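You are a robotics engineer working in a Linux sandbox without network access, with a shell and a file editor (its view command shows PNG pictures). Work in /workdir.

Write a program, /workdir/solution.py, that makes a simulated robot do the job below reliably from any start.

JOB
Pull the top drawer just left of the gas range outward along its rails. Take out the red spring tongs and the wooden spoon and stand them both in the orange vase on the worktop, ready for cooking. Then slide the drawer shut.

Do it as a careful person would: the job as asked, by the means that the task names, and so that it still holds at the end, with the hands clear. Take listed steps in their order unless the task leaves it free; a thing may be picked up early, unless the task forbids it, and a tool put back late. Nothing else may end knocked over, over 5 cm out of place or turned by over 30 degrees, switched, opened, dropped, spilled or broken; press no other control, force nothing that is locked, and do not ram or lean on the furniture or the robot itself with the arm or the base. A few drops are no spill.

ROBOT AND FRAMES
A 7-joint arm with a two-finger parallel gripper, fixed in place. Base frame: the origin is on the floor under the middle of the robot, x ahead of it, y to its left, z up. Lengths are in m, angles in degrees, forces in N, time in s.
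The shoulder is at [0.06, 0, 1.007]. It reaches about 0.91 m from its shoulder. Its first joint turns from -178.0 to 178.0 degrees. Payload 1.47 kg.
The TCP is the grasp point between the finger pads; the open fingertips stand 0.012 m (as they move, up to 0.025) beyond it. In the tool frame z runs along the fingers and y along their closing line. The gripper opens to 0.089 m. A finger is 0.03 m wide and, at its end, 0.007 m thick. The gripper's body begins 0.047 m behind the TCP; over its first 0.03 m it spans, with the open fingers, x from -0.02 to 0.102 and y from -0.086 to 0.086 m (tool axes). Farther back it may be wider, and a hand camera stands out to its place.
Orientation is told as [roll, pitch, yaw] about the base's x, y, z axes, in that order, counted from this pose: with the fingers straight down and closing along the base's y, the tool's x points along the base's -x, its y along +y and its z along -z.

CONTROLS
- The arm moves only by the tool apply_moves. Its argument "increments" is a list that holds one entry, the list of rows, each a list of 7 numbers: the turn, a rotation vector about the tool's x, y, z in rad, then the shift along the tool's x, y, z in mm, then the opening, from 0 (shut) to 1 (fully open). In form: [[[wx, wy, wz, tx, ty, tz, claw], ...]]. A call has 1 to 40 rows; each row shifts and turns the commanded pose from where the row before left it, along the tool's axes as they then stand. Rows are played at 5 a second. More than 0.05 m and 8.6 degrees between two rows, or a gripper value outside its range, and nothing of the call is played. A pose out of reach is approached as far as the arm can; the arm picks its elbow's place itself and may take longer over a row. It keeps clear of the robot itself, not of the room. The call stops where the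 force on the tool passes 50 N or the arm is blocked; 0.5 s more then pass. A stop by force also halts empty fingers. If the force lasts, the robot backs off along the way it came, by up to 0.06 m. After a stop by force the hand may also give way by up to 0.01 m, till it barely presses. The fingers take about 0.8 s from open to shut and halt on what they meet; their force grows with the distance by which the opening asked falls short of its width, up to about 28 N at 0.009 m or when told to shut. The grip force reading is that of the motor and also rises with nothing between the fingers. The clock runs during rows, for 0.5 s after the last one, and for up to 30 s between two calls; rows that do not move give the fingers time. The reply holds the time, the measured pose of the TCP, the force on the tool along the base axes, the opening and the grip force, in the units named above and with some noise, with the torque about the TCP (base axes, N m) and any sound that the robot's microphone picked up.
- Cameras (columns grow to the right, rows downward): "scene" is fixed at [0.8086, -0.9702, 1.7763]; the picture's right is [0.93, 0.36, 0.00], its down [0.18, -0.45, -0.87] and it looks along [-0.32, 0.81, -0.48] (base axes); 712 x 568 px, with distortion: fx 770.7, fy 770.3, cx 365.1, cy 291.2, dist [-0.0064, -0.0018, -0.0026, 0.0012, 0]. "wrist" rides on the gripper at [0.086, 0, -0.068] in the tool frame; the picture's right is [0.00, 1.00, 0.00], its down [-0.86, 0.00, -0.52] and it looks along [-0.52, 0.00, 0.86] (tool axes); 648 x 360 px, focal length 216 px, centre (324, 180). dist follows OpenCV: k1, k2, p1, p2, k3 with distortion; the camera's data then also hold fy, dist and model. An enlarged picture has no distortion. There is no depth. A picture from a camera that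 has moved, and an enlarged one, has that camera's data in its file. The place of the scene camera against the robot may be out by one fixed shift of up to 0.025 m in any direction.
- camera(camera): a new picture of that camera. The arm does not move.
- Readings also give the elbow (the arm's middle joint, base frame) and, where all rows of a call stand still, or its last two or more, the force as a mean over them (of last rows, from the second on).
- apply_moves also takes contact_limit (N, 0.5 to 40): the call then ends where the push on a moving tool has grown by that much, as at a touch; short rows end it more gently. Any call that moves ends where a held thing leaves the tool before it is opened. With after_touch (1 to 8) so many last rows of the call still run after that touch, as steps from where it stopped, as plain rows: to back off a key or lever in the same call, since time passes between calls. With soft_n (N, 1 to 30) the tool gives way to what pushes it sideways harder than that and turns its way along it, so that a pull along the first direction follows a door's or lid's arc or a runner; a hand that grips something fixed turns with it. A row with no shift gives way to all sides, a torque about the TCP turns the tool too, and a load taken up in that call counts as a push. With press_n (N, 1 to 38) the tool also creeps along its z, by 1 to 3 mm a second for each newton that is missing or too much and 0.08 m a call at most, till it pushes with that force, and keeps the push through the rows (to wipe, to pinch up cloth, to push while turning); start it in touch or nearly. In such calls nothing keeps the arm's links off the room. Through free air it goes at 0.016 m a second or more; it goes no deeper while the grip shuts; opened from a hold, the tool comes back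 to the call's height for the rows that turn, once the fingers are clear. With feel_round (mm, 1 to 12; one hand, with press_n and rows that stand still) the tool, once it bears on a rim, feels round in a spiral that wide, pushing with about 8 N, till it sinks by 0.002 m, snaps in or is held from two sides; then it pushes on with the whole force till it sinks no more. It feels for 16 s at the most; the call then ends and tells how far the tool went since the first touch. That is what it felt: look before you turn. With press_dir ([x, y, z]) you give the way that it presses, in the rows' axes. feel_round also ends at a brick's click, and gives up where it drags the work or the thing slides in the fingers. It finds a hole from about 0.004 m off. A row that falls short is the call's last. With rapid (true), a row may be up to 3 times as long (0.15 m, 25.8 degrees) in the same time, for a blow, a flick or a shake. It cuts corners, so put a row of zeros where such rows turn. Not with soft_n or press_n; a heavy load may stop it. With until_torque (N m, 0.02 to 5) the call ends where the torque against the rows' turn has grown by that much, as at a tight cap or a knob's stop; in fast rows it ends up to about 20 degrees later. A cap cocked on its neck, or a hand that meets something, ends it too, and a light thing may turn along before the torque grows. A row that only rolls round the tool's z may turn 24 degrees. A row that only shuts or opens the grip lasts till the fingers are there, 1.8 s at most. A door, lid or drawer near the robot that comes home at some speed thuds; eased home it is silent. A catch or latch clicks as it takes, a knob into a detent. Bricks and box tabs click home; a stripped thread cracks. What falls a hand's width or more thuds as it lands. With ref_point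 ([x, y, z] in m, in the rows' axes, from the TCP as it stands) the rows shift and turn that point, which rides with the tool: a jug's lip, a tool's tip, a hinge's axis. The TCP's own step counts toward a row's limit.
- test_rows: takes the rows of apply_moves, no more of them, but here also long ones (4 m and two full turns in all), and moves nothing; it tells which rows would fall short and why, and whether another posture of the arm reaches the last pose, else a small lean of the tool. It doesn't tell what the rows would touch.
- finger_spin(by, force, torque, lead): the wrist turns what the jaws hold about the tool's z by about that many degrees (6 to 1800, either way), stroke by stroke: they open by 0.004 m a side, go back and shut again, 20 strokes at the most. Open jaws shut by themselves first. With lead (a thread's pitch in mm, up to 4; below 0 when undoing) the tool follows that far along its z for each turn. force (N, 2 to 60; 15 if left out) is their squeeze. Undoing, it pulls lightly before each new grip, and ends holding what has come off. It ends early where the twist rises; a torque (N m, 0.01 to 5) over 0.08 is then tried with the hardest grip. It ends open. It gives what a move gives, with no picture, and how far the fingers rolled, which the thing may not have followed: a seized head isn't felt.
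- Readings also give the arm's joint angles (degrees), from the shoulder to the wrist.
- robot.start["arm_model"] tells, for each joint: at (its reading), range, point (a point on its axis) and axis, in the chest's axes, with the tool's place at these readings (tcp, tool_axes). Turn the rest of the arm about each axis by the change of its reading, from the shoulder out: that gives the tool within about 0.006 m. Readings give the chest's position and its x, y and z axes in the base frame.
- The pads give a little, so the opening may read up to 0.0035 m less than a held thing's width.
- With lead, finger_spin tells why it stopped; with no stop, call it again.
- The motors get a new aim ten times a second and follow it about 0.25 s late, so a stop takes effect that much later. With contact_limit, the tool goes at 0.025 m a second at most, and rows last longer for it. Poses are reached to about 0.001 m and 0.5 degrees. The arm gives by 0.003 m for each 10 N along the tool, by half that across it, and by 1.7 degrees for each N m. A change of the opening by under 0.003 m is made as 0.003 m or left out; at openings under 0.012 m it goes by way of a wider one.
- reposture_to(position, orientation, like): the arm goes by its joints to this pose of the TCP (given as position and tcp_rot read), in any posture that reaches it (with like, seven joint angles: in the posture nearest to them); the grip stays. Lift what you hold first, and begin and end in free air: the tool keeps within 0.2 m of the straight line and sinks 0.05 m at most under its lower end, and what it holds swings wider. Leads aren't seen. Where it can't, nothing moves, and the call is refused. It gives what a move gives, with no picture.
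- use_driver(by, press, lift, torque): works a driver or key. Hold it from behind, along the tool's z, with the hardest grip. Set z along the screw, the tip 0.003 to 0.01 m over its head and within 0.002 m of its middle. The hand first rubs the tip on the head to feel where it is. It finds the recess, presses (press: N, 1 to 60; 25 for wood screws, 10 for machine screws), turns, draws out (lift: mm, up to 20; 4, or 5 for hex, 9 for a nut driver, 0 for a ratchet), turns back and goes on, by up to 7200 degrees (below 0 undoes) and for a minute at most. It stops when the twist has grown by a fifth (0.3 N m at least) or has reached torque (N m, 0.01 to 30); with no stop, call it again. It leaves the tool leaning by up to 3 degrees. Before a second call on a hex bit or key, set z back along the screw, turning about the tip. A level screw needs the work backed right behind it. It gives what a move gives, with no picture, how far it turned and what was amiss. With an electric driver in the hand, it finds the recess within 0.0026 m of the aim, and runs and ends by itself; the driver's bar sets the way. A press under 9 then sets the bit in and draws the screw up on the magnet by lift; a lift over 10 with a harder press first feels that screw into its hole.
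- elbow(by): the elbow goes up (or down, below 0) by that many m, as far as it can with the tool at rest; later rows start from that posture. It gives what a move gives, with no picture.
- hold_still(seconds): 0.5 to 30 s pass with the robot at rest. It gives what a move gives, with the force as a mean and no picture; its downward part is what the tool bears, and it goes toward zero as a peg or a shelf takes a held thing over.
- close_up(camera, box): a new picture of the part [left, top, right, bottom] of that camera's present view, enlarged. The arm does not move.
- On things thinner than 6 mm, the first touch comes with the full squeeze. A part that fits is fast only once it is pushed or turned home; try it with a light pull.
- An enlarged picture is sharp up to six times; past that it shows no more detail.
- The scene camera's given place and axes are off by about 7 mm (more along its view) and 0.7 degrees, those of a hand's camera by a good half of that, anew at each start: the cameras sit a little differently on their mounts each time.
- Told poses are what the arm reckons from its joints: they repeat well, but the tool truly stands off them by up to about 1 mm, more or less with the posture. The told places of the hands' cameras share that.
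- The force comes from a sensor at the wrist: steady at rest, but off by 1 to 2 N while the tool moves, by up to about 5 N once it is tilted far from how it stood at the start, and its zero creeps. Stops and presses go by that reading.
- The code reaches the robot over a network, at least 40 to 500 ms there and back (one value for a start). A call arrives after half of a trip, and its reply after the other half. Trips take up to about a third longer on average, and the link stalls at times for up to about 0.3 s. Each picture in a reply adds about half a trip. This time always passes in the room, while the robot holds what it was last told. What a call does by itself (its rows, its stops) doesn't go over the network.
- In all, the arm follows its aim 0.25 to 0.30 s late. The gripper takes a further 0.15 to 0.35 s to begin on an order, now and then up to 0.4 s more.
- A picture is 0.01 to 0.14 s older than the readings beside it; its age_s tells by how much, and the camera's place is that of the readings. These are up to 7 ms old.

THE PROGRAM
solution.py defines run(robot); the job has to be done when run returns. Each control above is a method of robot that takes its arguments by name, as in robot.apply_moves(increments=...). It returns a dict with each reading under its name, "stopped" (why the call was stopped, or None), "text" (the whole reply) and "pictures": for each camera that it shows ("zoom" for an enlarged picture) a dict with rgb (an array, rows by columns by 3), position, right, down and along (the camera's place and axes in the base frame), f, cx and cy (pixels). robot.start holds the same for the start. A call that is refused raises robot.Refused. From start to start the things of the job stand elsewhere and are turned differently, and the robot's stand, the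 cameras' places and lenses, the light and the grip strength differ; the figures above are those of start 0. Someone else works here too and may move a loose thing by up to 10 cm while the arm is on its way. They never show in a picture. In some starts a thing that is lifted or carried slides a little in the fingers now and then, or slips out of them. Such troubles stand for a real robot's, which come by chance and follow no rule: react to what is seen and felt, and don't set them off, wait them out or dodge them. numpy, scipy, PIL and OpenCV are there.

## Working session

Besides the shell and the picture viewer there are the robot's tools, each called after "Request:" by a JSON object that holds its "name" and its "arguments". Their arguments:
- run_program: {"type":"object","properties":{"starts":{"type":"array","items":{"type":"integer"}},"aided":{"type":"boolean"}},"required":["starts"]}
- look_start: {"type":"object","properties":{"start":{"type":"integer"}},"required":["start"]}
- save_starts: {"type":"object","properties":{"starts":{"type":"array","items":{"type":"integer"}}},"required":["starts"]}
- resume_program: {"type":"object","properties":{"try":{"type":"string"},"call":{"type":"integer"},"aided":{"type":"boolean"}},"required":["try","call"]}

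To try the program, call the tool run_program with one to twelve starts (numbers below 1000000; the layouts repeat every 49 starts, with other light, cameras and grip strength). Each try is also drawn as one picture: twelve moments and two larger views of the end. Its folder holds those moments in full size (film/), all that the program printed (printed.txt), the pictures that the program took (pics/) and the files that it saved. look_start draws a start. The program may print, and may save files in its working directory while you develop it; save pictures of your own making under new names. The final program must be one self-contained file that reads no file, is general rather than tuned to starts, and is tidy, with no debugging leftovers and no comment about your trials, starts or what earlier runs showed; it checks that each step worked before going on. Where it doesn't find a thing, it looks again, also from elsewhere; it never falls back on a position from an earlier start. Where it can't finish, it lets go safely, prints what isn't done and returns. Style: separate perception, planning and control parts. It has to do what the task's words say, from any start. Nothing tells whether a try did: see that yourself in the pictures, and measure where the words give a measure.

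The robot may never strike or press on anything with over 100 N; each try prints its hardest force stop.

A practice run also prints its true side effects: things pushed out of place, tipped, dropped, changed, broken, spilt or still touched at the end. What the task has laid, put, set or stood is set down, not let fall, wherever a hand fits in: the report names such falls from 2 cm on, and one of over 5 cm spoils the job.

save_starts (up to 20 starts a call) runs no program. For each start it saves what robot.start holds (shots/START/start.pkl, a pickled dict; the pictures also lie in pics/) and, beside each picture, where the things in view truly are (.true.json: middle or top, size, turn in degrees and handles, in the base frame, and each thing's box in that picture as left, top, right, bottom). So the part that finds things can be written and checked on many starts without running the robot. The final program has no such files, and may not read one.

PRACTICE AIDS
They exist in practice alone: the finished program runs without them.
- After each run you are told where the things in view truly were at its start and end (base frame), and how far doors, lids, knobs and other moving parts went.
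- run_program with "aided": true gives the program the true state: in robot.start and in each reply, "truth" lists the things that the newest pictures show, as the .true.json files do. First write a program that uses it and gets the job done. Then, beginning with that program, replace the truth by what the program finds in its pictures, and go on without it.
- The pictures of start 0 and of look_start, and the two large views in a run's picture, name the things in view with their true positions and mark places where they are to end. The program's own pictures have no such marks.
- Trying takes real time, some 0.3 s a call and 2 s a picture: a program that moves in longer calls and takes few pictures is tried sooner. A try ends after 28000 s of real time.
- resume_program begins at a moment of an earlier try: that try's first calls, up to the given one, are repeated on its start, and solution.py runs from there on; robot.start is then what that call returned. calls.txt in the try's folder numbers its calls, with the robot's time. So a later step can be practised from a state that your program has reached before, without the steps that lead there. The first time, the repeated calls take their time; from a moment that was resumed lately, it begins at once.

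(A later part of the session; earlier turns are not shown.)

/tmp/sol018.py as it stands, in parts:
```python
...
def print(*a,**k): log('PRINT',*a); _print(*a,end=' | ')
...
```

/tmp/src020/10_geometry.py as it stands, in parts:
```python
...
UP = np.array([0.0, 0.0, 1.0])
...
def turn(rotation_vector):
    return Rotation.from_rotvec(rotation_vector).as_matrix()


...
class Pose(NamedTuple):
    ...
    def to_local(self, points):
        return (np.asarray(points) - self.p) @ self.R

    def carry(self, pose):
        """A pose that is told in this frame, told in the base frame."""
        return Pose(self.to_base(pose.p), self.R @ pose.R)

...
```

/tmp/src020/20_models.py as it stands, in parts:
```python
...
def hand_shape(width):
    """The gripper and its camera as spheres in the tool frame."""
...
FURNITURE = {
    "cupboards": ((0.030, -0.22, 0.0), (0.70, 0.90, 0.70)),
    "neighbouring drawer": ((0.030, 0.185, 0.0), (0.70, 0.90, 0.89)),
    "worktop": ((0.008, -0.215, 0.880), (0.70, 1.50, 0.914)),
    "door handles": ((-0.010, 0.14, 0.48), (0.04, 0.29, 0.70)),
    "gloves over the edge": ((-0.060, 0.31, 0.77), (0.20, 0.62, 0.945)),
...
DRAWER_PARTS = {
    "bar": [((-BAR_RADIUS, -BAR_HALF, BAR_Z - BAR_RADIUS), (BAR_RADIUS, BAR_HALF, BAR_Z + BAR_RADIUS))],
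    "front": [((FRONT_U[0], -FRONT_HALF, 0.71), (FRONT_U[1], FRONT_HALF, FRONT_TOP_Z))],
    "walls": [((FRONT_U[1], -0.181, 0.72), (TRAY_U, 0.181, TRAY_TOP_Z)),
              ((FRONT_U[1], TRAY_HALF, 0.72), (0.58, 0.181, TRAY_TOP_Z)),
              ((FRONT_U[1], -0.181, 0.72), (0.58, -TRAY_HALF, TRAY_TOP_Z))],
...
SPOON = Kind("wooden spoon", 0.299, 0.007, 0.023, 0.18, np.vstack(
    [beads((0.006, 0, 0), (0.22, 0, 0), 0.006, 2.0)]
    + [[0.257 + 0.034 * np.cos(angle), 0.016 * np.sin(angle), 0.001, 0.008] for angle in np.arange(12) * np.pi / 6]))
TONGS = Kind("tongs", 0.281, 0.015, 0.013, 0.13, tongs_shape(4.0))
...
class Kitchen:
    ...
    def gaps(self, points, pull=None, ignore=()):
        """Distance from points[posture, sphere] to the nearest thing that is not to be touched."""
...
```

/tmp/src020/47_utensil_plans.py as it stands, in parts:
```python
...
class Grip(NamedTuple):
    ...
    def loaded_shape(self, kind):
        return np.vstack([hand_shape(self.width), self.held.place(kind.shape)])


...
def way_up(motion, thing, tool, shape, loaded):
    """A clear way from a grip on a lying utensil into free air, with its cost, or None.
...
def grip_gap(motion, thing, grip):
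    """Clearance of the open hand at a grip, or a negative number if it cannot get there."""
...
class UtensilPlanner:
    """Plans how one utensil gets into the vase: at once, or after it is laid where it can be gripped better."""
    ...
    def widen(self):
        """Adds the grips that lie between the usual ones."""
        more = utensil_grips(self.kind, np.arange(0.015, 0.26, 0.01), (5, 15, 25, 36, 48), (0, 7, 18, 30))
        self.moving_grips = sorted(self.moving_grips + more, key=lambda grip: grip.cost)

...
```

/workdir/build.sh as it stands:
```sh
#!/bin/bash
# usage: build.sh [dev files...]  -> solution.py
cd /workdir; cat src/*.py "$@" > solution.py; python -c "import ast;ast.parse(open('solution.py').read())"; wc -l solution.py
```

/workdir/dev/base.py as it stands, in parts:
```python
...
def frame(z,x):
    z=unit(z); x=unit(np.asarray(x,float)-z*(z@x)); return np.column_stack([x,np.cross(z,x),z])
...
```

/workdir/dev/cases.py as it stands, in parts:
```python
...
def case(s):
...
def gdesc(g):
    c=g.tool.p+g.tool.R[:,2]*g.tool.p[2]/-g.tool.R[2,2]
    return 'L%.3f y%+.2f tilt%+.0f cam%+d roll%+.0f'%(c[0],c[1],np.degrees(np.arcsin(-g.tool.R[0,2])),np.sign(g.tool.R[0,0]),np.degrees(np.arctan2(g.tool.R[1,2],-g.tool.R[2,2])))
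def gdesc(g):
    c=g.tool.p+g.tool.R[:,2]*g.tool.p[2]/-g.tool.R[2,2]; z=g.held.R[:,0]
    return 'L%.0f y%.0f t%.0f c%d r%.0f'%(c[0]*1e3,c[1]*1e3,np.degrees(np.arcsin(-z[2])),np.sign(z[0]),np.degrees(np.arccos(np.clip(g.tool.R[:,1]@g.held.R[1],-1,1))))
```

```bash
cd /workdir && sed -n 1,138p src/47_utensil_plans.py; sed -n 276,460p src/47_utensil_plans.py; cat dev/cases.py
```

```text
# ======================================================================
# Planning: the utensils
# ======================================================================

FINGERTIP_GAP = 0.001
PLAIN_COST = 7.0
HOVER_STEP = 3
NUDGE = 0.004
OPENING_ROOM = 0.008


class Grip(NamedTuple):
    """The tool's pose in a lying utensil's frame, and the utensil's pose in the tool's frame once it is held."""
    tool: Pose
    held: Pose
    opening: float
    width: float
    firm: bool
    cost: float

    def loaded_shape(self, kind):
        return np.vstack([hand_shape(self.width), self.held.place(kind.shape)])


class Move(NamedTuple):
    """Taking a utensil up and putting it down.

    With no place to be laid, it is stood in the vase; with no way to carry it, it is dragged.
    """
    grip: Grip
    pick: Visit
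    carry: list
    put: Visit
    laid: Thing


def holds(kind, place):
    """Where the jaws can close at this place along a utensil: offset, angle, opening, width, firmness and cost.

    The pads lie flat on one arm of the tongs, but meet both arms together only with their edges.
    """
    if kind is SPOON:
        return [(0.0, 0.0, 0.026, 0.012, True, 0.0)] if place < 0.21 else []
    spread = tongs_spread(place)
    both = [(0.0, 0.0, 2 * spread + 0.024, 0.018, False, 2.0)]
    opening, cost = min(0.006 + spread, 0.024), 1200 * max(0.016 - spread, 0)
    single = [(side * spread, side * TONGS_SPLAY, opening, 0.005, True, cost) for side in (-1, 1)]
    return both * (spread < 0.016) + single * (spread > 0.014)


def utensil_grips(kind, places, tilts=(0, 10, 20, 30, 42), rolls=(0, 12, 24)):
    """Grips from above: tilted along the utensil, rolled about it, and with the camera on either side."""
    tilts, rolls = (np.radians(np.union1d(angles, np.negative(angles))) for angles in (tilts, rolls))
    grips = []
    for place, tilt, side, roll in product(map(float, places), tilts, (-1, 1), rolls):
        upright = tool_axes([-np.sin(tilt), 0, -np.cos(tilt)], [side, 0, 0])
        for offset, angle, opening, width, firm, cost in holds(kind, place):
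            square, axes = turn(angle * UP) @ upright, turn(angle * UP) @ turn([roll, 0, 0]) @ upright
            corners = np.array([(x, y * (span / 2 + 0.007), fingertip_reach(span))
                                for x in (-0.015, 0.015) for y in (-1, 1) for span in (opening, width)]) @ axes.T
            depth = max(FINGERTIP_GAP - kind.rest - corners[:, 2].min(), 0.003) / -axes[2, 2]
            bite = (fingertip_reach(width) - depth) * np.cos(tilt) + 0.015 * abs(np.sin(tilt))
            if bite > 0.003:
                contact, lever = np.array([place, offset, 0]), abs(place - kind.balance)
                cost += (0.06 * tilt ** 2 / kind.rest + 4 * abs(roll) + 5 * lever + 30 * max(lever - 0.08, 0)
                         + 300 * max(0.006 - bite, 0))
                grips.append(Grip(Pose(contact - depth * axes[:, 2], axes),
                                  Pose(contact - depth * square[:, 2], square).inverse(), opening, width, firm, cost))
    return sorted(grips, key=lambda grip: grip.cost)


def way_up(motion, thing, tool, shape, loaded):
    """A clear way from a grip on a lying utensil into free air, with its cost, or None.

    The tool rises a little, may then draw forward or aside and raise the near end, and climbs out.
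    """
    kitchen = motion.kitchen
    ends = thing.ends
    far_end = ends[np.argmax(ends @ kitchen.u)]
    inward = -np.sign(kitchen.frame.to_local(tool.p)[1]) * kitchen.v
    choices = np.array(list(product((0.035, 0.016), (0, 0.03, 0.06, 0.09, 0.12, 0.16), (0, 0.025),
                                    np.radians((0, 18, 36) if loaded else (0,)), (0, 0.45, 1.0))))
    plainness = choices @ [-10, 3, 8, 1.0, 0.3] + 0.35
    rising, drawing, climbing = (np.clip((np.arange(13) - first) / count, 0, 1)[:, None]
                                 for first, count in ((0, 2), (2, 4), (6, 6)))
    top = WORKTOP_Z + (0.06 if loaded else 0.0)
    ignore = (thing.kind.name, thing.support)
    start_gap = min(motion.path_gap([tool], shape, ignore=ignore), 0.008)
    best = None
    for batch in np.array_split(np.argsort(plainness), len(choices) // 12):
        if best and best[1] < plainness[batch[0]]:
            break
        rise, forward, aside, pitch, slant = choices[batch].T[..., None, None]
        turns = turn((drawing * pitch * kitchen.v).reshape(-1, 3)).reshape(len(batch), -1, 3, 3)
        climb = np.maximum(top - thing.level - rise, 0.06) * (1 if loaded else 0.7)
        p = (far_end + turns @ (tool.p - far_end) + rising * rise * UP
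             + drawing * (aside * inward - forward * kitchen.u) + climbing * climb * (UP - slant * kitchen.u))
        R = turns @ tool.R
        gaps = motion.hand_gaps(p.reshape(-1, 3), R.reshape(-1, 3, 3), shape, ignore=ignore).reshape(len(batch), -1)
        needs = np.minimum(start_gap - 0.002 + 0.0015 * np.maximum(np.arange(13) - 3, 0), 0.007)
        needs[-1] = 0.02
        costs = plainness[batch] + 80 * np.maximum(0.02 - gaps[:, 4:].min(1), 0) + 1e3 * (gaps < needs).any(1)
        k = int(np.argmin(costs))
        if costs[k] < (best[1] if best else 1e3):
            best = [Pose(*pose) for pose in zip(p[k], R[k])], costs[k]
    return best


def grip_gap(motion, thing, grip):
    """Clearance of the open hand at a grip, or a negative number if it cannot get there."""
    kitchen, tool = motion.kitchen, thing.pose.carry(grip.tool)
    if not motion.arm.may_reach(tool):
        return -1.0
    shape = hand_shape(grip.opening)
    points = tool.to_base(shape[:, :3])
    lowest = (points[:, 2] - shape[:, 3]).min() - thing.level
    own = (sphere_gaps(points, thing.spheres[:, :3], thing.spheres[:, 3]) - shape[:, 3]).min()
    if lowest < -0.002 or own < 0.001 or (points[shape[:, 2] < -0.03, 2] < thing.level + 0.03).any():
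        return -1.0
    return (kitchen.gaps(points[None], ignore=(thing.kind.name, thing.support)) - shape[:, 3]).min()


def ground_visits(motion, thing, grip, taking):
    """Ways to take a lying utensil up, or to lay it down, with this grip."""
    gap = grip_gap(motion, thing, grip)
    if gap < 0.003:
        return []
    tool, empty, loaded = thing.pose.carry(grip.tool), hand_shape(grip.opening), grip.loaded_shape(thing.kind)
    empty_way = way_up(motion, thing, tool, empty, False)
    loaded_way = empty_way and way_up(motion, thing, tool, loaded, True)
    if not loaded_way:
        return []
    cost = 120 * max(0.012 - gap, 0) + empty_way[1] + loaded_way[1]
    if taking:
        return motion.visits([empty_way[0][::-1]], [loaded_way[0]], empty, loaded, [cost], 24)
    return motion.visits([loaded_way[0][::-1]], [empty_way[0]], loaded, empty, [cost], 24)




def lying_gap(kitchen, thing):
    spheres = thing.spheres
    return (kitchen.gaps(spheres[None, :, :3], ignore=(thing.kind.name, thing.support)) - spheres[:, 3]).min()


def places_in_front(kitchen, thing):
    """Places in the drawer that are nearer its front, or farther from its side, than the utensil; the freest first."""
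    straight = kitchen.angle + np.pi * (thing.pose.R[:, 0] @ kitchen.u < 0)
    middle = thing.ends.mean(0)
    places = []
    for short, aside in product((0, 0.03, 0.06, 0.09), (0, -0.015, 0.015, -0.03, 0.03, 0.045)):
        v = kitchen.frame.to_local(middle)[1] + aside
        goal = kitchen.at(TRAY_U + 0.02 + short + thing.kind.length / 2 - kitchen.pull, v, middle[2])
        laid = Thing.lying(thing.kind, goal, straight, thing.level)
        gain = (middle - goal) @ kitchen.u + (abs(v - aside) > 0.11) * (abs(v - aside) - abs(v))
        if gain > 0.028:
            places.append((20 * short + 4 * abs(aside) + 12 * max(abs(v) - 0.07, 0)
                           + 40 * max(0.02 - lying_gap(kitchen, laid), 0), laid))
    return sorted(places, key=lambda place: place[0])


def places_on_worktop(motion, thing):
    """Free places on the worktop to lay a utensil, the handiest first."""
    kitchen, kind = motion.kitchen, thing.kind
    along = thing.pose.R[:, 0]
    places = []
    for u, v, angle in product((0.05, 0.09, 0.13, 0.19, 0.25), np.arange(-0.15, 0.26, 0.05), np.arange(12) * np.pi / 6):
        laid = Thing.lying(kind, kitchen.at(u, v, 0), kitchen.angle + angle, WORKTOP_Z)
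        foot, head = kitchen.frame.to_local(laid.ends)[:, 0]
        gap = lying_gap(kitchen, laid)
        if gap > 0.025 and head > 0.045 and foot > (-0.05 if kind is SPOON else 0.03):
            reach = np.linalg.norm(laid.ends.mean(0) - motion.arm.shoulder)
            places.append((8 * max(reach - 0.5, 0) + 0.4 * (1 - along @ laid.pose.R[:, 0]) + 25 * max(0.07 - gap, 0)
                           + 15 * max(0.03 - foot, 0), laid))
    return sorted(places, key=lambda place: place[0])


def slides_freely(kitchen, thing, poses):
    """Whether a lying utensil passes through the poses without coming up against anything."""
    least = min(lying_gap(kitchen, thing), 0.006) - 0.002
    return all(lying_gap(kitchen, Thing(thing.kind, pose)) > least for pose in poses)


def drag_places(motion, thing):
    """Places to which a utensil can be dragged over what it lies on, the handiest first."""
    kitchen = motion.kitchen
    places = places_in_front(kitchen, thing) if thing.support == "floor" else places_on_worktop(motion, thing)
    return (laid for _, laid in places if np.linalg.norm(laid.ends - thing.ends, axis=1).max() > 0.02
            and slides_freely(kitchen, thing, between(thing.pose, laid.pose, 8)))


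def drag_move(motion, now, thing, grip, laid):
    """The cost and the move that drag a utensil over what it lies on, or None."""
    gap = min(grip_gap(motion, thing, grip), grip_gap(motion, laid, grip))
    if gap < 0.003:
        return None
    shape = hand_shape(grip.opening)
    first, last = thing.pose.carry(grip.tool), laid.pose.carry(grip.tool)
    drag = subdivide([first, last], 0.02, 7.0)
    if (motion.path_gap(drag, shape, ignore=(thing.kind.name, thing.support)) < 0.003
            or not slides_freely(motion.kitchen, thing, [pose.carry(grip.tool.inverse()) for pose in drag])):
        return None
    coming, going = way_up(motion, thing, first, shape, False), way_up(motion, laid, last, shape, False)
    if not (coming and going):
        return None
    cost = 120 * max(0.012 - gap, 0) + coming[1] + going[1] + grip.cost
    visits = motion.visits([coming[0][::-1]], [drag + going[0]], shape, shape, [cost], 24)
    if not visits:
        return None
    visit = min(visits, key=lambda visit: visit.cost + 0.1 * np.linalg.norm(visit.first - now))
    return visit.cost, Move(grip, visit._replace(way_out=drag), None, visit._replace(way_out=going[0]), laid)


class UtensilPlanner:
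    """Plans how one utensil gets into the vase: at once, or after it is laid where it can be gripped better."""

    def __init__(self, motion, kind):
        self.motion, self.kind = motion, kind
        self.standing_grips = utensil_grips(kind, (0.19, 0.20) if kind is SPOON else (0.195, 0.205, 0.25))
        self.moving_grips = utensil_grips(kind, np.arange(0.015, 0.26, 0.02))
        self.rooms, self.stands = [], {}

    def widen(self):
        """Adds the grips that lie between the usual ones."""
        more = utensil_grips(self.kind, np.arange(0.015, 0.26, 0.01), (5, 15, 25, 36, 48), (0, 7, 18, 30))
        self.moving_grips = sorted(self.moving_grips + more, key=lambda grip: grip.cost)

    def _stands(self, grip):
        key = tuple(np.round([*grip.held.p, *grip.held.R[:, 0]], 2))
        if key not in self.stands:
            self.stands[key] = vase_visits(self.motion, self.kind, grip, self.rooms)
        return self.stands[key]

    def _picks(self, thing, grips):
        """The grips that can take the utensil as it lies, each with its ways to do so."""
        for grip in grips:
            picks = ground_visits(self.motion, thing, grip, True)
            if picks:
                yield grip, picks

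    def _standing_choices(self, thing, enough, grips):
        choices = ((grip, picks, self._stands(grip)) for grip, picks in self._picks(thing, grips))
        return list(islice((choice for choice in choices if choice[2]), enough))

    def direct(self, now, thing):
        """The cost and the move that stand the utensil in the vase, or None."""
        return best_move(self.motion, now, self.kind, self._standing_choices(thing, 10, self.standing_grips))

    def _standing_cost(self, laid):
        """Roughly what it costs to stand the utensil in the vase once it lies at this place."""
        plain = [grip for grip in self.standing_grips if abs(grip.tool.R[1, 2]) < 0.1 and grip.cost < 3]
        return min((grip.cost + picks[0].cost + stands[0].cost
                    for grip, picks, stands in self._standing_choices(laid, 2, plain)), default=np.inf)

    def drag(self, now, thing):
        """The move that drags the utensil to a handier place, with its cost and that of the rest, or None."""
        places = list(islice(drag_places(self.motion, thing), 24))
        grips = [grip for grip in self.moving_grips if places and grip_gap(self.motion, thing, grip) > 0.003]
        halfway = []
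        for laid in places:
            moves = filter(None, (drag_move(self.motion, now, thing, grip, laid) for grip in grips))
            cost, move = min(islice(moves, 5), key=lambda option: option[0], default=(0, None))
            if move:
                rest = self._standing_cost(laid)
                option = cost + min(rest + 2, PLAIN_COST + 1), move
                if rest < np.inf or thing.support == "floor":
                    return option
                halfway.append(option)
        return halfway[0] if halfway else None

    def relay(self, now, thing):
        """The move that lays the utensil on the worktop, with its cost and that of the rest, or None."""
        takes = list(islice(self._picks(thing, [grip for grip in self.moving_grips if grip.firm]), 6))
        if not takes:
            return None
        moves = []
        for cost, laid in places_on_worktop(self.motion, thing):
            if all(grip_gap(self.motion, laid, grip) < 0.003 for grip, _ in takes):
                continue
            cost += self._standing_cost(laid)
            if cost == np.inf:
                continue
            choices = [(grip, picks, ground_visits(self.motion, laid, grip, False)) for grip, picks in takes]
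            move = best_move(self.motion, now, self.kind, choices, laid)
            if move:
                moves.append((move[0] + cost + 2, move[1]))
                if len(moves) == 3:
                    break
        return min(moves, key=lambda move: move[0], default=None)

    def shun(self, grip):
        """Makes a grip that has failed less likely to be chosen again."""
        for grips in (self.standing_grips, self.moving_grips):
            grips[:] = [other._replace(cost=other.cost + 2) if other.tool is grip.tool else other for other in grips]
            grips.sort(key=lambda other: other.cost)

    def next_move(self, now, thing):
        """The plainest sure move: into the vase, else dragged to a handier place, else laid on the worktop."""
        self.rooms, self.stands = vase_rooms(self.motion, self.kind), {}
        cost, move = self.direct(now, thing) or (np.inf, None)
        if thing.support == "floor" or not move:
            for plan in (self.drag, self.relay):
                if cost > PLAIN_COST:
                    cost, move = min((cost, move), plan(now, thing) or (cost, move), key=lambda option: option[0])
        return move


def stand_held(motion, now, kind, grip):
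    """The move that stands a utensil in the vase which is in the hand already, or None."""
    stands = vase_visits(motion, kind, grip, vase_rooms(motion, kind))
    move = best_move(motion, now, kind, [(grip, [Visit(now[None], [], [], 0)], stands)])
    return move and move[1]


def lay_held(motion, now, thing, grip):
    """The move that lays a utensil on the worktop which is in the hand already, or None."""
    tips = grip.tool.place(hand_shape(grip.opening))
    rise = max(-thing.kind.rest - (tips[:, 2] - tips[:, 3]).min(), 0)
    for _, place in places_on_worktop(motion, thing)[:60]:
        laid = Thing(thing.kind, place.pose.shifted(rise * UP))
        move = best_move(motion, now, thing.kind,
                         [(grip, [Visit(now[None], [], [], 0)], ground_visits(motion, laid, grip, False))], laid)
        if move:
exec(open('/workdir/dev/lib.py').read())
import time
SUR={int(k):v for k,v in json.load(open('/workdir/dev/survey.json')).items()}
def case(s):
    k=true_kitchen(s); st=start_of(s%49); arm=Arm(st); m=Motion(arm,k,np.array(st['pictures']['scene']['position'])); k.pull=min(.39,widest_pull(k,.006))
    d=SUR.get(s)
    if not d or 'tongs' not in d:
        keys=[x for x in sorted(SUR) if 'tongs' in SUR[x]]; d=SUR[keys[s%len(keys)]]
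    T={}
    for kind in (TONGS,SPOON,TURNER):
        u,v,yaw=d[kind.name]; a=k.angle+np.radians(yaw); c=k.at(u-k.pull,v,0)
        if kind is TONGS: c=c-.014*heading(a+np.pi/2)-.0065*heading(a)
        T[kind.name]=Thing.lying(kind,c,a,TRAY_FLOOR_Z); k.lying[kind.name]=T[kind.name]
    return k,m,T,np.radians(st['joint angles']),d
def gdesc(g):
    c=g.tool.p+g.tool.R[:,2]*g.tool.p[2]/-g.tool.R[2,2]
    return 'L%.3f y%+.2f tilt%+.0f cam%+d roll%+.0f'%(c[0],c[1],np.degrees(np.arcsin(-g.tool.R[0,2])),np.sign(g.tool.R[0,0]),np.degrees(np.arctan2(g.tool.R[1,2],-g.tool.R[2,2])))
def gdesc(g):
    c=g.tool.p+g.tool.R[:,2]*g.tool.p[2]/-g.tool.R[2,2]; z=g.held.R[:,0]
    return 'L%.0f y%.0f t%.0f c%d r%.0f'%(c[0]*1e3,c[1]*1e3,np.degrees(np.arcsin(-z[2])),np.sign(z[0]),np.degrees(np.arccos(np.clip(g.tool.R[:,1]@g.held.R[1],-1,1))))
```

```bash
cd /workdir && cat src/20_models.py | sed -n 1,60p; sed -n '/class Kitchen/,$p' src/2*.py | head -150; sed -n 1,110p src/40_motion.py
```

```text
# ======================================================================
# Models of the robot and the kitchen
# ======================================================================

FULL_OPENING = 0.089
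WRIST_REACH = 0.645
CAMERA_PLACE = np.array([0.086, 0.0, -0.068])
WRIST_AXES = np.array([[0.0, -0.856, -0.517], [1.0, 0.0, 0.0], [0.0, -0.517, 0.856]])
WRIST_FOCAL, WRIST_SIZE = 216.0, (648, 360)

# Shapes of the links, from the shoulder, with all joints at zero.
LINK_SHAPES = [
    beads((0, 0, -0.23), (0, 0, -0.11), 0.058),
    beads((0, 0, -0.06), (0, 0, 0), 0.058),
    np.vstack([beads((0, 0.07, 0), (0, 0.07, 0.12), 0.055), beads((0, 0.02, 0.14), (0, 0, 0.17), 0.055)]),
    beads((0.01, 0.01, 0.22), (0.052, 0.02, 0.293), 0.057),
    np.vstack([beads((0.052, -0.06, 0.293), (-0.025, -0.05, 0.37), 0.053),
               beads((-0.025, -0.02, 0.40), (-0.025, 0, 0.46), 0.050)]),
    np.vstack([beads((-0.025, 0, 0.49), (-0.025, -0.02, 0.53), 0.044),
               beads((-0.025, -0.045, 0.56), (-0.025, -0.055, 0.635), 0.044)]),
    np.vstack([beads((-0.025, 0, 0.635), (-0.06, 0, 0.645), 0.046),
               beads((-0.101, 0, 0.625), (-0.101, 0, 0.71), 0.044)]),
]
STAND_BOXES = [((-0.145, -0.125, 0.69), (0.162, 0.215, 0.742)), ((-0.09, -0.09, 0.0), (0.09, 0.09, 0.70))]
ARM_COLUMN = np.array([0.06, 0.0, 0.066])
MAST = np.vstack([beads((-0.094, 0.17, 0.75), (-0.094, 0.17, 1.48), 0.034),
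                  beads((-0.085, 0.115, 1.525), (-0.065, 0.215, 1.525), 0.06)])


def fingertip_reach(width):
    """How far the fingertips stand beyond the TCP at this opening."""
    return np.sqrt(0.055 ** 2 - (width / 2 - 0.009) ** 2) - 0.0295


@lru_cache(maxsize=None)
def hand_shape(width):
    """The gripper and its camera as spheres in the tool frame."""
    half, tip = width / 2, fingertip_reach(width)
    swing = np.arcsin((half - 0.009) / 0.055) + np.radians(21)
    parts = [beads((0, -0.026, -0.072), (0, 0.026, -0.072), 0.029),
             beads((0, -0.017, -0.10), (0, 0.017, -0.10), 0.038),
             beads((0, -0.008, -0.135), (0, 0.008, -0.135), 0.042),
             beads((-0.041, 0, -0.088), (-0.041, 0, -0.104), 0.023),
             beads((0.045, 0, -0.108), (0.075, 0, -0.086), 0.011, 1.5),
             [[0.091, 0, -0.077, 0.022], [0, -0.052, -0.163, 0.013]]]
    for side in (-1, 1):
        for x in (-0.01, 0.01):
            parts.append(beads((x, side * (half + 0.0035), tip - 0.005),
                               (x, side * (half + 0.007), tip - 0.034), 0.005, 2.0))
        parts.append([[0, side * (half + 0.012), tip - 0.045, 0.012],
                      [0, side * (half + 0.024), tip - 0.060, 0.011],
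                      [0, side * (0.035 + 0.0515 * np.sin(swing)), 0.0515 * np.cos(swing) - 0.091, 0.010]])
    return np.vstack(parts)


OPENING_SWEEP = np.vstack([shape[shape[:, 2] > -0.03]
                           for shape in map(hand_shape, np.linspace(0.012, FULL_OPENING, 7))])


class Arm:
class Kitchen:
    """Where the furniture stands, how far the drawer is out and what else is in the way."""

    def __init__(self, place, vase, doubt=0.0):
        self.vase, self.doubt = vase, doubt
        self.pull = 0.0
        self.lying, self.standing = {}, {}
        self.snags = np.zeros((0, 4))
        self.move_to(place)

    def move_to(self, place):
        """Sets the place of the furniture: x, y and angle."""
        self.place, self.angle = np.array(place), place[2]
        self.u, self.v = heading(self.angle), heading(self.angle + np.pi / 2)
        self.frame = Pose(np.array([place[0], place[1], 0.0]), np.column_stack([self.u, self.v, UP]))

    def move_vase(self, vase):
        """Sets the vase's place and takes along what stands in it."""
        shift, self.vase = vase - self.vase, vase
        self.standing = {name: Thing(thing.kind, thing.pose.shifted(shift)) for name, thing in self.standing.items()}
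        self.snags = self.snags + [*shift, 0]

    def at(self, u, v, z):
        return self.frame.to_base([u, v, z])

    def vase_gaps(self, points):
        """Distance to the vase, taken as solid."""
        out = np.linalg.norm(points[..., :2] - self.vase[:2], axis=-1)
        height = points[..., 2] - WORKTOP_Z
        levels = np.linspace(0, VASE_HEIGHT, 10)
        radii = np.interp(levels, *VASE_PROFILE.T)
        gaps = np.hypot(np.maximum(out[..., None] - radii, 0), height[..., None] - levels).min(-1)
        return np.where(height < VASE_HEIGHT, np.minimum(gaps, out - np.interp(height, *VASE_PROFILE.T)), gaps)

    def gaps(self, points, pull=None, ignore=()):
        """Distance from points[posture, sphere] to the nearest thing that is not to be touched."""
        local = self.frame.to_local(points)
        gaps = box_gaps(local, [box for name, box in FURNITURE.items() if name not in ignore])
        local[..., 0] += np.reshape(self.pull if pull is None else pull, (-1, 1))
        boxes = [box for name, part in DRAWER_PARTS.items() if name not in ignore for box in part]
        gaps = np.minimum(gaps, box_gaps(local, boxes))
        if "vase" not in ignore:
            near = np.linalg.norm(points[..., :2] - self.vase[:2], axis=-1) < 0.17
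            gaps[near] = np.minimum(gaps[near], self.vase_gaps(points[near]))
        for name, thing in {**self.lying, **self.standing}.items():
            if name not in ignore:
                spheres = thing.spheres
                near = ((points > spheres[:, :3].min(0) - 0.07) & (points < spheres[:, :3].max(0) + 0.07)).all(-1)
                gaps[near] = np.minimum(gaps[near], sphere_gaps(points[near], spheres[:, :3], spheres[:, 3]))
        return gaps - self.doubt * (gaps < FAR)


# ======================================================================
# Planning: clear postures and ways
# ======================================================================

ARM_CLEARANCE = 0.012
JOINT_MARGIN = np.radians(7)


class Visit(NamedTuple):
    """The tool's way from free air to a place and away again, with the arm's postures along both."""
    postures: np.ndarray
    way_in: list
    way_out: list
    cost: float

    @property
    def first(self):
        return self.postures[0]

    @property
    def last(self):
        return self.postures[-1]


class Motion:
    """Finds postures and ways that keep the arm, the hand and its load clear of everything."""

    def __init__(self, arm, kitchen, scene_camera):
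        self.arm, self.kitchen, self.scene_camera = arm, kitchen, scene_camera
        self.random = np.random.default_rng(0)

    def hand_gaps(self, p, R, shape, pull=None, ignore=()):
        """Clearance of a shape that rides with the tool, for each of the tool's poses."""
        points = shape[:, :3] @ R.transpose(0, 2, 1) + p[:, None]
        return (self.kitchen.gaps(points, pull, ignore) - shape[:, 3]).min(1)

    def path_gap(self, path, shape, pull=None, ignore=()):
        return self.hand_gaps(*stacked(path), shape, pull, ignore).min()

    def arm_gaps(self, q, shape, pull=None):
        """Clearance of the links from the room, and of the links and the hand from the robot itself."""
        arm = self.arm
        centres, p, R = arm.shape_at(q)
        link, radii = arm.link_of, arm.radii
        hand = shape[:, :3] @ R.transpose(0, 2, 1) + p[:, None]
        moving = link >= 2
        room = (self.kitchen.gaps(centres[:, moving], pull) - radii[moving]).min(1)
        points = np.concatenate([centres[:, moving], hand], 1)
        sizes = np.concatenate([radii[moving], shape[:, 3]])
        stand = np.minimum(box_gaps(points, STAND_BOXES), sphere_gaps(points, MAST[:, :3], MAST[:, 3]))
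        gaps = [room, (stand - sizes).min(1)]
        for outer, inner in ((link >= 3, link == 0), (link >= 5, link <= 2)):
            gaps.append((sphere_gaps(centres[:, outer], centres[:, inner], radii[inner]) - radii[outer]).min(1))
        gaps.append((sphere_gaps(hand, centres[:, link <= 4], radii[link <= 4]) - shape[:, 3]).min(1))
        gaps.append((sphere_gaps(hand, centres[:, link == 5], radii[link == 5]) - shape[:, 3]).min(1) + 0.02)
        return np.min(gaps, 0)

    def postures(self, p, R, count):
        """Several postures for each of the poses, with the index of the pose that each one reaches."""
        index = np.repeat(np.arange(len(p)), count)
        wrist = p - 0.25 * R[:, :, 2] - self.arm.shoulder
        seeds = self.random.uniform(-1, 1, (len(index), 7)) * [1.5, 0.8, 1.5, 0.5, 2.6, 1.2, 2.4]
        seeds += [0, 0, 0, 1.9, 0, 0.7, 0]
        seeds[:, 0] += np.arctan2(wrist[:, 1], wrist[:, 0])[index]
        seeds = np.clip(seeds, *self.arm.limits.T)
        q, arrived = self.arm.solve(p[index], R[index], seeds, 25, JOINT_MARGIN * 1.5)
        return q[arrived], index[arrived]

    def follow(self, q, p, R, shape, pull=None, margin=JOINT_MARGIN):
        """Postures along tool paths, and each step's clearance (negative where the arm cannot follow)."""
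        postures, kept = self.arm.track(p, R, q)
        kept = np.logical_and.accumulate(kept & (self.arm.margin(postures) > margin), 1)
        gaps = np.full(kept.shape, -1.0)
        if kept.any():
            pulls = None if pull is None else np.broadcast_to(pull, kept.shape)[kept]
            gaps[kept] = self.arm_gaps(postures[kept], shape, pulls)
        return postures, gaps

    def can_follow(self, q, path, shape):
        """Whether the arm, from the posture that it truly has, can take the tool along the path."""
        p, R = stacked([subdivide([self.arm.pose_at(q), *path])])
        return self.follow(q[None], p, R, shape, margin=JOINT_MARGIN / 4)[1].min() > ARM_CLEARANCE / 3

    def hidden_share(self, q, shape, points):
        """For each posture, how many of the points the robot hides from the scene camera."""
        centres, p, R = self.arm.shape_at(q)
        centres = np.concatenate([centres, shape[:, :3] @ R.transpose(0, 2, 1) + p[:, None]], 1) - self.scene_camera
        radii, rays = np.concatenate([self.arm.radii, shape[:, 3]]), points - self.scene_camera
        along = centres @ unit(rays).T
        blocked = (centres ** 2).sum(-1, keepdims=True) - along ** 2 < radii[:, None] ** 2
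        return (blocked & (along < np.linalg.norm(rays, axis=1))).any(1).mean(-1)

    def options(self, paths, shape, pull=None, count=16):
        """Ways for the arm to follow tool paths of equal length: path index, postures and clearances."""
        p, R = stacked(paths)
        q, index = self.postures(p[:, 0], R[:, 0], count)
        if len(q) == 0:
            return index, np.zeros((0, p.shape[1], 7)), np.zeros((0, p.shape[1]))
        pulls = None if pull is None else np.broadcast_to(pull, p.shape[:2])[index]
        return (index, *self.follow(q, p[index], R[index], shape, pulls))

    def strain(self, postures, gaps):
        """A cost for tight clearances, joints near their limits and fast swings along a path."""
        swing = np.abs(np.diff(postures, axis=1, prepend=postures[:, :1])).max((1, 2))
        return (40 * np.maximum(0.045 - gaps.min(1), 0)
                + 3 * np.maximum(0.45 - self.arm.margin(postures).min(1), 0)
                + 4 * np.maximum(swing - 0.2, 0)
                + 0.5 * np.maximum(np.abs(postures[..., 1]).max(1) - 1.0, 0))

    def visits(self, ways_in, ways_out, shape_in, shape_out, costs, count):
```

```bash
cd /workdir && cat > /tmp/t44.py <<'E'
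exec(open('/workdir/dev/cases.py').read())
k,m,T,q,d=case(44); print('pull',k.pull, d)
for kind in (TONGS,SPOON):
    th=T[kind.name]; print(kind.name, k.frame.to_local(th.ends).round(3))
    P=UtensilPlanner(m,kind); P.widen()
    ok=[(g,grip_gap(m,th,g)) for g in P.moving_grips]; ok=[(g,x) for g,x in ok if x>.003]
    print(len(ok))
    n=0
    for g,x in ok[:400]:
        tool=th.pose.carry(g.tool)
        e=way_up(m,th,tool,hand_shape(g.opening),False)
        l=e and way_up(m,th,tool,g.loaded_shape(kind),True)
        if n<25 or e: print(gdesc(g),'gap %.3f cost %.1f'%(x,g.cost),bool(e),bool(l)); n+=1
        if n>45: break
print(FURNITURE); print(DRAWER_PARTS)
E
OMP_NUM_THREADS=1 python3 /tmp/t44.py
```

```text
pull 0.2 {'pull': 0.2028, 'tongs': [0.247, -0.143, 167], 'wooden spoon': [0.258, 0.01, 1], 'turner': [0.233, 0.11, 0]}
tongs [[ 0.193 -0.162  0.747]
 [-0.08  -0.099  0.747]]
30
L245 y-30 t5 c-1 r0 gap 0.005 cost 1.7 False False
L185 y-24 t36 c1 r0 gap 0.005 cost 1.9 False False
L255 y-31 t-0 c-1 r0 gap 0.008 cost 2.0 False False
L255 y-31 t5 c-1 r0 gap 0.009 cost 2.0 False False
L255 y-31 t10 c-1 r0 gap 0.006 cost 2.1 False False
L245 y-30 t5 c-1 r7 gap 0.006 cost 2.1 False False
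L235 y-29 t10 c-1 r12 gap 0.004 cost 2.2 False False
L185 y-24 t36 c1 r7 gap 0.007 cost 2.3 False False
L255 y-31 t-5 c-1 r7 gap 0.005 cost 2.5 False False
L255 y-31 t5 c-1 r7 gap 0.011 cost 2.5 False False
L255 y-31 t5 c-1 r7 gap 0.006 cost 2.5 False False
L235 y-29 t5 c-1 r18 gap 0.005 cost 2.6 False False
L255 y-31 t-0 c-1 r12 gap 0.012 cost 2.8 False False
L245 y-30 t5 c-1 r18 gap 0.008 cost 2.9 False False
L255 y-31 t10 c-1 r12 gap 0.003 cost 2.9 False False
L255 y-31 t10 c-1 r12 gap 0.004 cost 2.9 False False
L175 y-23 t36 c1 r18 gap 0.004 cost 3.1 False False
L255 y-31 t-5 c-1 r18 gap 0.005 cost 3.3 False False
L255 y-31 t5 c-1 r18 gap 0.008 cost 3.3 False False
L255 y-31 t5 c-1 r18 gap 0.004 cost 3.3 False False
L215 y27 t15 c-1 r30 gap 0.004 cost 3.3 False False
L225 y28 t15 c-1 r30 gap 0.005 cost 3.6 False False
L235 y29 t5 c-1 r30 gap 0.005 cost 3.7 False False
L255 y-31 t10 c-1 r24 gap 0.006 cost 3.8 False False
L235 y29 t15 c-1 r30 gap 0.006 cost 4.0 False False
wooden spoon [[-0.091  0.007  0.739]
 [ 0.207  0.013  0.739]]
19
L55 y0 t-5 c1 r0 gap 0.003 cost 2.0 False False
L55 y0 t-10 c1 r0 gap 0.005 cost 2.2 False False
L45 y0 t-5 c1 r0 gap 0.007 cost 2.4 False False
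L35 y0 t-0 c1 r0 gap 0.012 cost 2.7 False False
L35 y0 t-5 c1 r0 gap 0.007 cost 2.7 False False
L35 y0 t5 c1 r0 gap 0.008 cost 2.7 False False
L25 y0 t5 c1 r0 gap 0.014 cost 3.1 False False
L15 y0 t5 c1 r0 gap 0.008 cost 3.4 False False
L45 y-0 t-5 c1 r7 gap 0.007 cost 3.6 False False
L45 y0 t-5 c1 r7 gap 0.006 cost 3.6 False False
L15 y0 t10 c1 r0 gap 0.015 cost 3.6 False False
L35 y-0 t-5 c1 r7 gap 0.007 cost 3.9 False False
L35 y0 t-5 c1 r7 gap 0.007 cost 3.9 False False
L35 y-0 t5 c1 r7 gap 0.007 cost 3.9 False False
L35 y0 t5 c1 r7 gap 0.006 cost 3.9 False False
L25 y-0 t5 c1 r7 gap 0.013 cost 4.3 False False
L25 y0 t5 c1 r7 gap 0.013 cost 4.3 False False
L15 y-0 t5 c1 r7 gap 0.009 cost 4.6 False False
L15 y0 t5 c1 r7 gap 0.009 cost 4.6 False False
{'cupboards': ((0.03, -0.22, 0.0), (0.7, 0.9, 0.7)), 'neighbouring drawer': ((0.03, 0.185, 0.0), (0.7, 0.9, 0.89)), 'worktop': ((0.008, -0.215, 0.88), (0.7, 1.5, 0.914)), 'door handles': ((-0.01, 0.14, 0.48), (0.04, 0.29, 0.7)), 'gloves over the edge': ((-0.06, 0.31, 0.77), (0.2, 0.62, 0.945)), 'side run of cupboards': ((-1.6, 0.8, 0.0), (0.7, 1.5, 0.96)), 'range': ((-0.02, -1.0, 0.0), (0.7, -0.215, 0.955)), 'oven handle': ((-0.095, -1.0, 0.72), (0.0, -0.225, 0.82)), 'burner knobs': ((-0.06, -1.0, 0.82), (0.0, -0.28, 0.91)), 'back guard': ((0.54, -1.0, 0.9), (0.7, -0.215, 1.22)), 'wall': ((0.65, -1.0, 0.9), (0.9, 1.5, 2.4)), 'kettle': ((0.44, 0.4, 0.9), (0.66, 0.7, 1.21)), 'wall cupboards': ((0.333, -0.22, 1.37), (0.7, 1.5, 2.4)), 'wall cupboard handles': ((0.295, 0.18, 1.4), (0.34, 0.7, 1.65)), 'hood': ((0.11, -1.0, 1.455), (0.7, -0.2, 2.4))}
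{'bar': [((-0.006, -0.096, 0.782), (0.006, 0.096, 0.794))], 'front': [((0.035, -0.212, 0.71), (0.052, 0.212, 0.87))], 'walls': [((0.052, -0.181, 0.72), (0.064, 0.181, 0.838)), ((0.052, 0.168, 0.72), (0.58, 0.181, 0.838)), ((0.052, -0.181, 0.72), (0.58, -0.168, 0.838))], 'floor': [((0.052, -0.181, 0.715), (0.58, 0.181, 0.732))]}
```

```bash
cd /workdir && cat > /tmp/t44b.py <<'E'
exec(open('/workdir/dev/cases.py').read())
from scipy import ndimage
k,m,T,q,d=case(44)
def widest(th,g,shape):
    tool=th.pose.carry(g.tool)
    du=np.arange(-.16,.1,.005); dz=np.arange(0,.2,.005); dp=np.radians(np.arange(-60,61,3))
    G=np.zeros((len(du),len(dz),len(dp)))
    for i,a in enumerate(dp):
        R=turn(a*k.v)@tool.R
        p=(tool.p+du[:,None,None]*k.u+dz[None,:,None]*UP).reshape(-1,3)
        pts=shape[:,:3]@R.T+p[:,None]
        gp=(k.gaps(pts,None,(th.kind.name,th.support))-shape[:,3]).min(1)
        low=(pts[...,2]-shape[:,3]).min(1)-th.level
        G[:,:,i]=np.where(low<-.003,-1,gp).reshape(len(du),len(dz))
    s=(np.argmin(abs(du)),0,np.argmin(abs(dp)))
    best=-1
    for c in (-.006,-.003,0,.002,.004,.006,.008):
        free=G>c; free[s]=True
        lab,_=ndimage.label(free,np.ones((3,3,3)))
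        if (lab[:,-1,:]==lab[s]).any(): best=c
        else: break
    return best
for kind in (TONGS,SPOON):
    th=T[kind.name]
    P=UtensilPlanner(m,kind); P.widen()
    ok=[(g,grip_gap(m,th,g)) for g in P.moving_grips]; ok=[(g,x) for g,x in ok if x>.0045]
    for g,x in ok[:12]:
        print(kind.name,gdesc(g),'gap %.3f'%x,widest(th,g,hand_shape(g.opening)),widest(th,g,g.loaded_shape(kind)),flush=True)
E
OMP_NUM_THREADS=1 timeout 560 python3 /tmp/t44b.py
```

```text
tongs L245 y-30 t5 c-1 r0 gap 0.005 0.002 -1
tongs L185 y-24 t36 c1 r0 gap 0.005 0.004 -0.003
tongs L255 y-31 t-0 c-1 r0 gap 0.008 0.002 -0.006
tongs L255 y-31 t5 c-1 r0 gap 0.009 0 -0.006
tongs L255 y-31 t10 c-1 r0 gap 0.006 0.002 -1
tongs L245 y-30 t5 c-1 r7 gap 0.006 0.002 -1
tongs L185 y-24 t36 c1 r7 gap 0.007 0.004 -1
tongs L255 y-31 t-5 c-1 r7 gap 0.005 0.002 -1
tongs L255 y-31 t5 c-1 r7 gap 0.011 0.002 -1
tongs L255 y-31 t5 c-1 r7 gap 0.006 0 -0.006
tongs L235 y-29 t5 c-1 r18 gap 0.005 0.002 -1
tongs L255 y-31 t-0 c-1 r12 gap 0.012 0.002 -1
wooden spoon L55 y0 t-10 c1 r0 gap 0.005 0.002 -1
wooden spoon L45 y0 t-5 c1 r0 gap 0.007 0 -1
wooden spoon L35 y0 t-0 c1 r0 gap 0.012 0 -0.006
wooden spoon L35 y0 t-5 c1 r0 gap 0.007 0 -1
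wooden spoon L35 y0 t5 c1 r0 gap 0.008 0.002 -0.006
wooden spoon L25 y0 t5 c1 r0 gap 0.014 0.002 -0.003
wooden spoon L15 y0 t5 c1 r0 gap 0.008 0.002 0.002
wooden spoon L45 y-0 t-5 c1 r7 gap 0.007 0 -1
wooden spoon L45 y0 t-5 c1 r7 gap 0.006 0 -1
wooden spoon L15 y0 t10 c1 r0 gap 0.015 0 0
wooden spoon L35 y-0 t-5 c1 r7 gap 0.007 0 -0.006
wooden spoon L35 y0 t-5 c1 r7 gap 0.007 0 -0.006
```

```bash
cd /workdir; ./build.sh dev/spy.py dev/p9.py
```

```text
2642 solution.py
```

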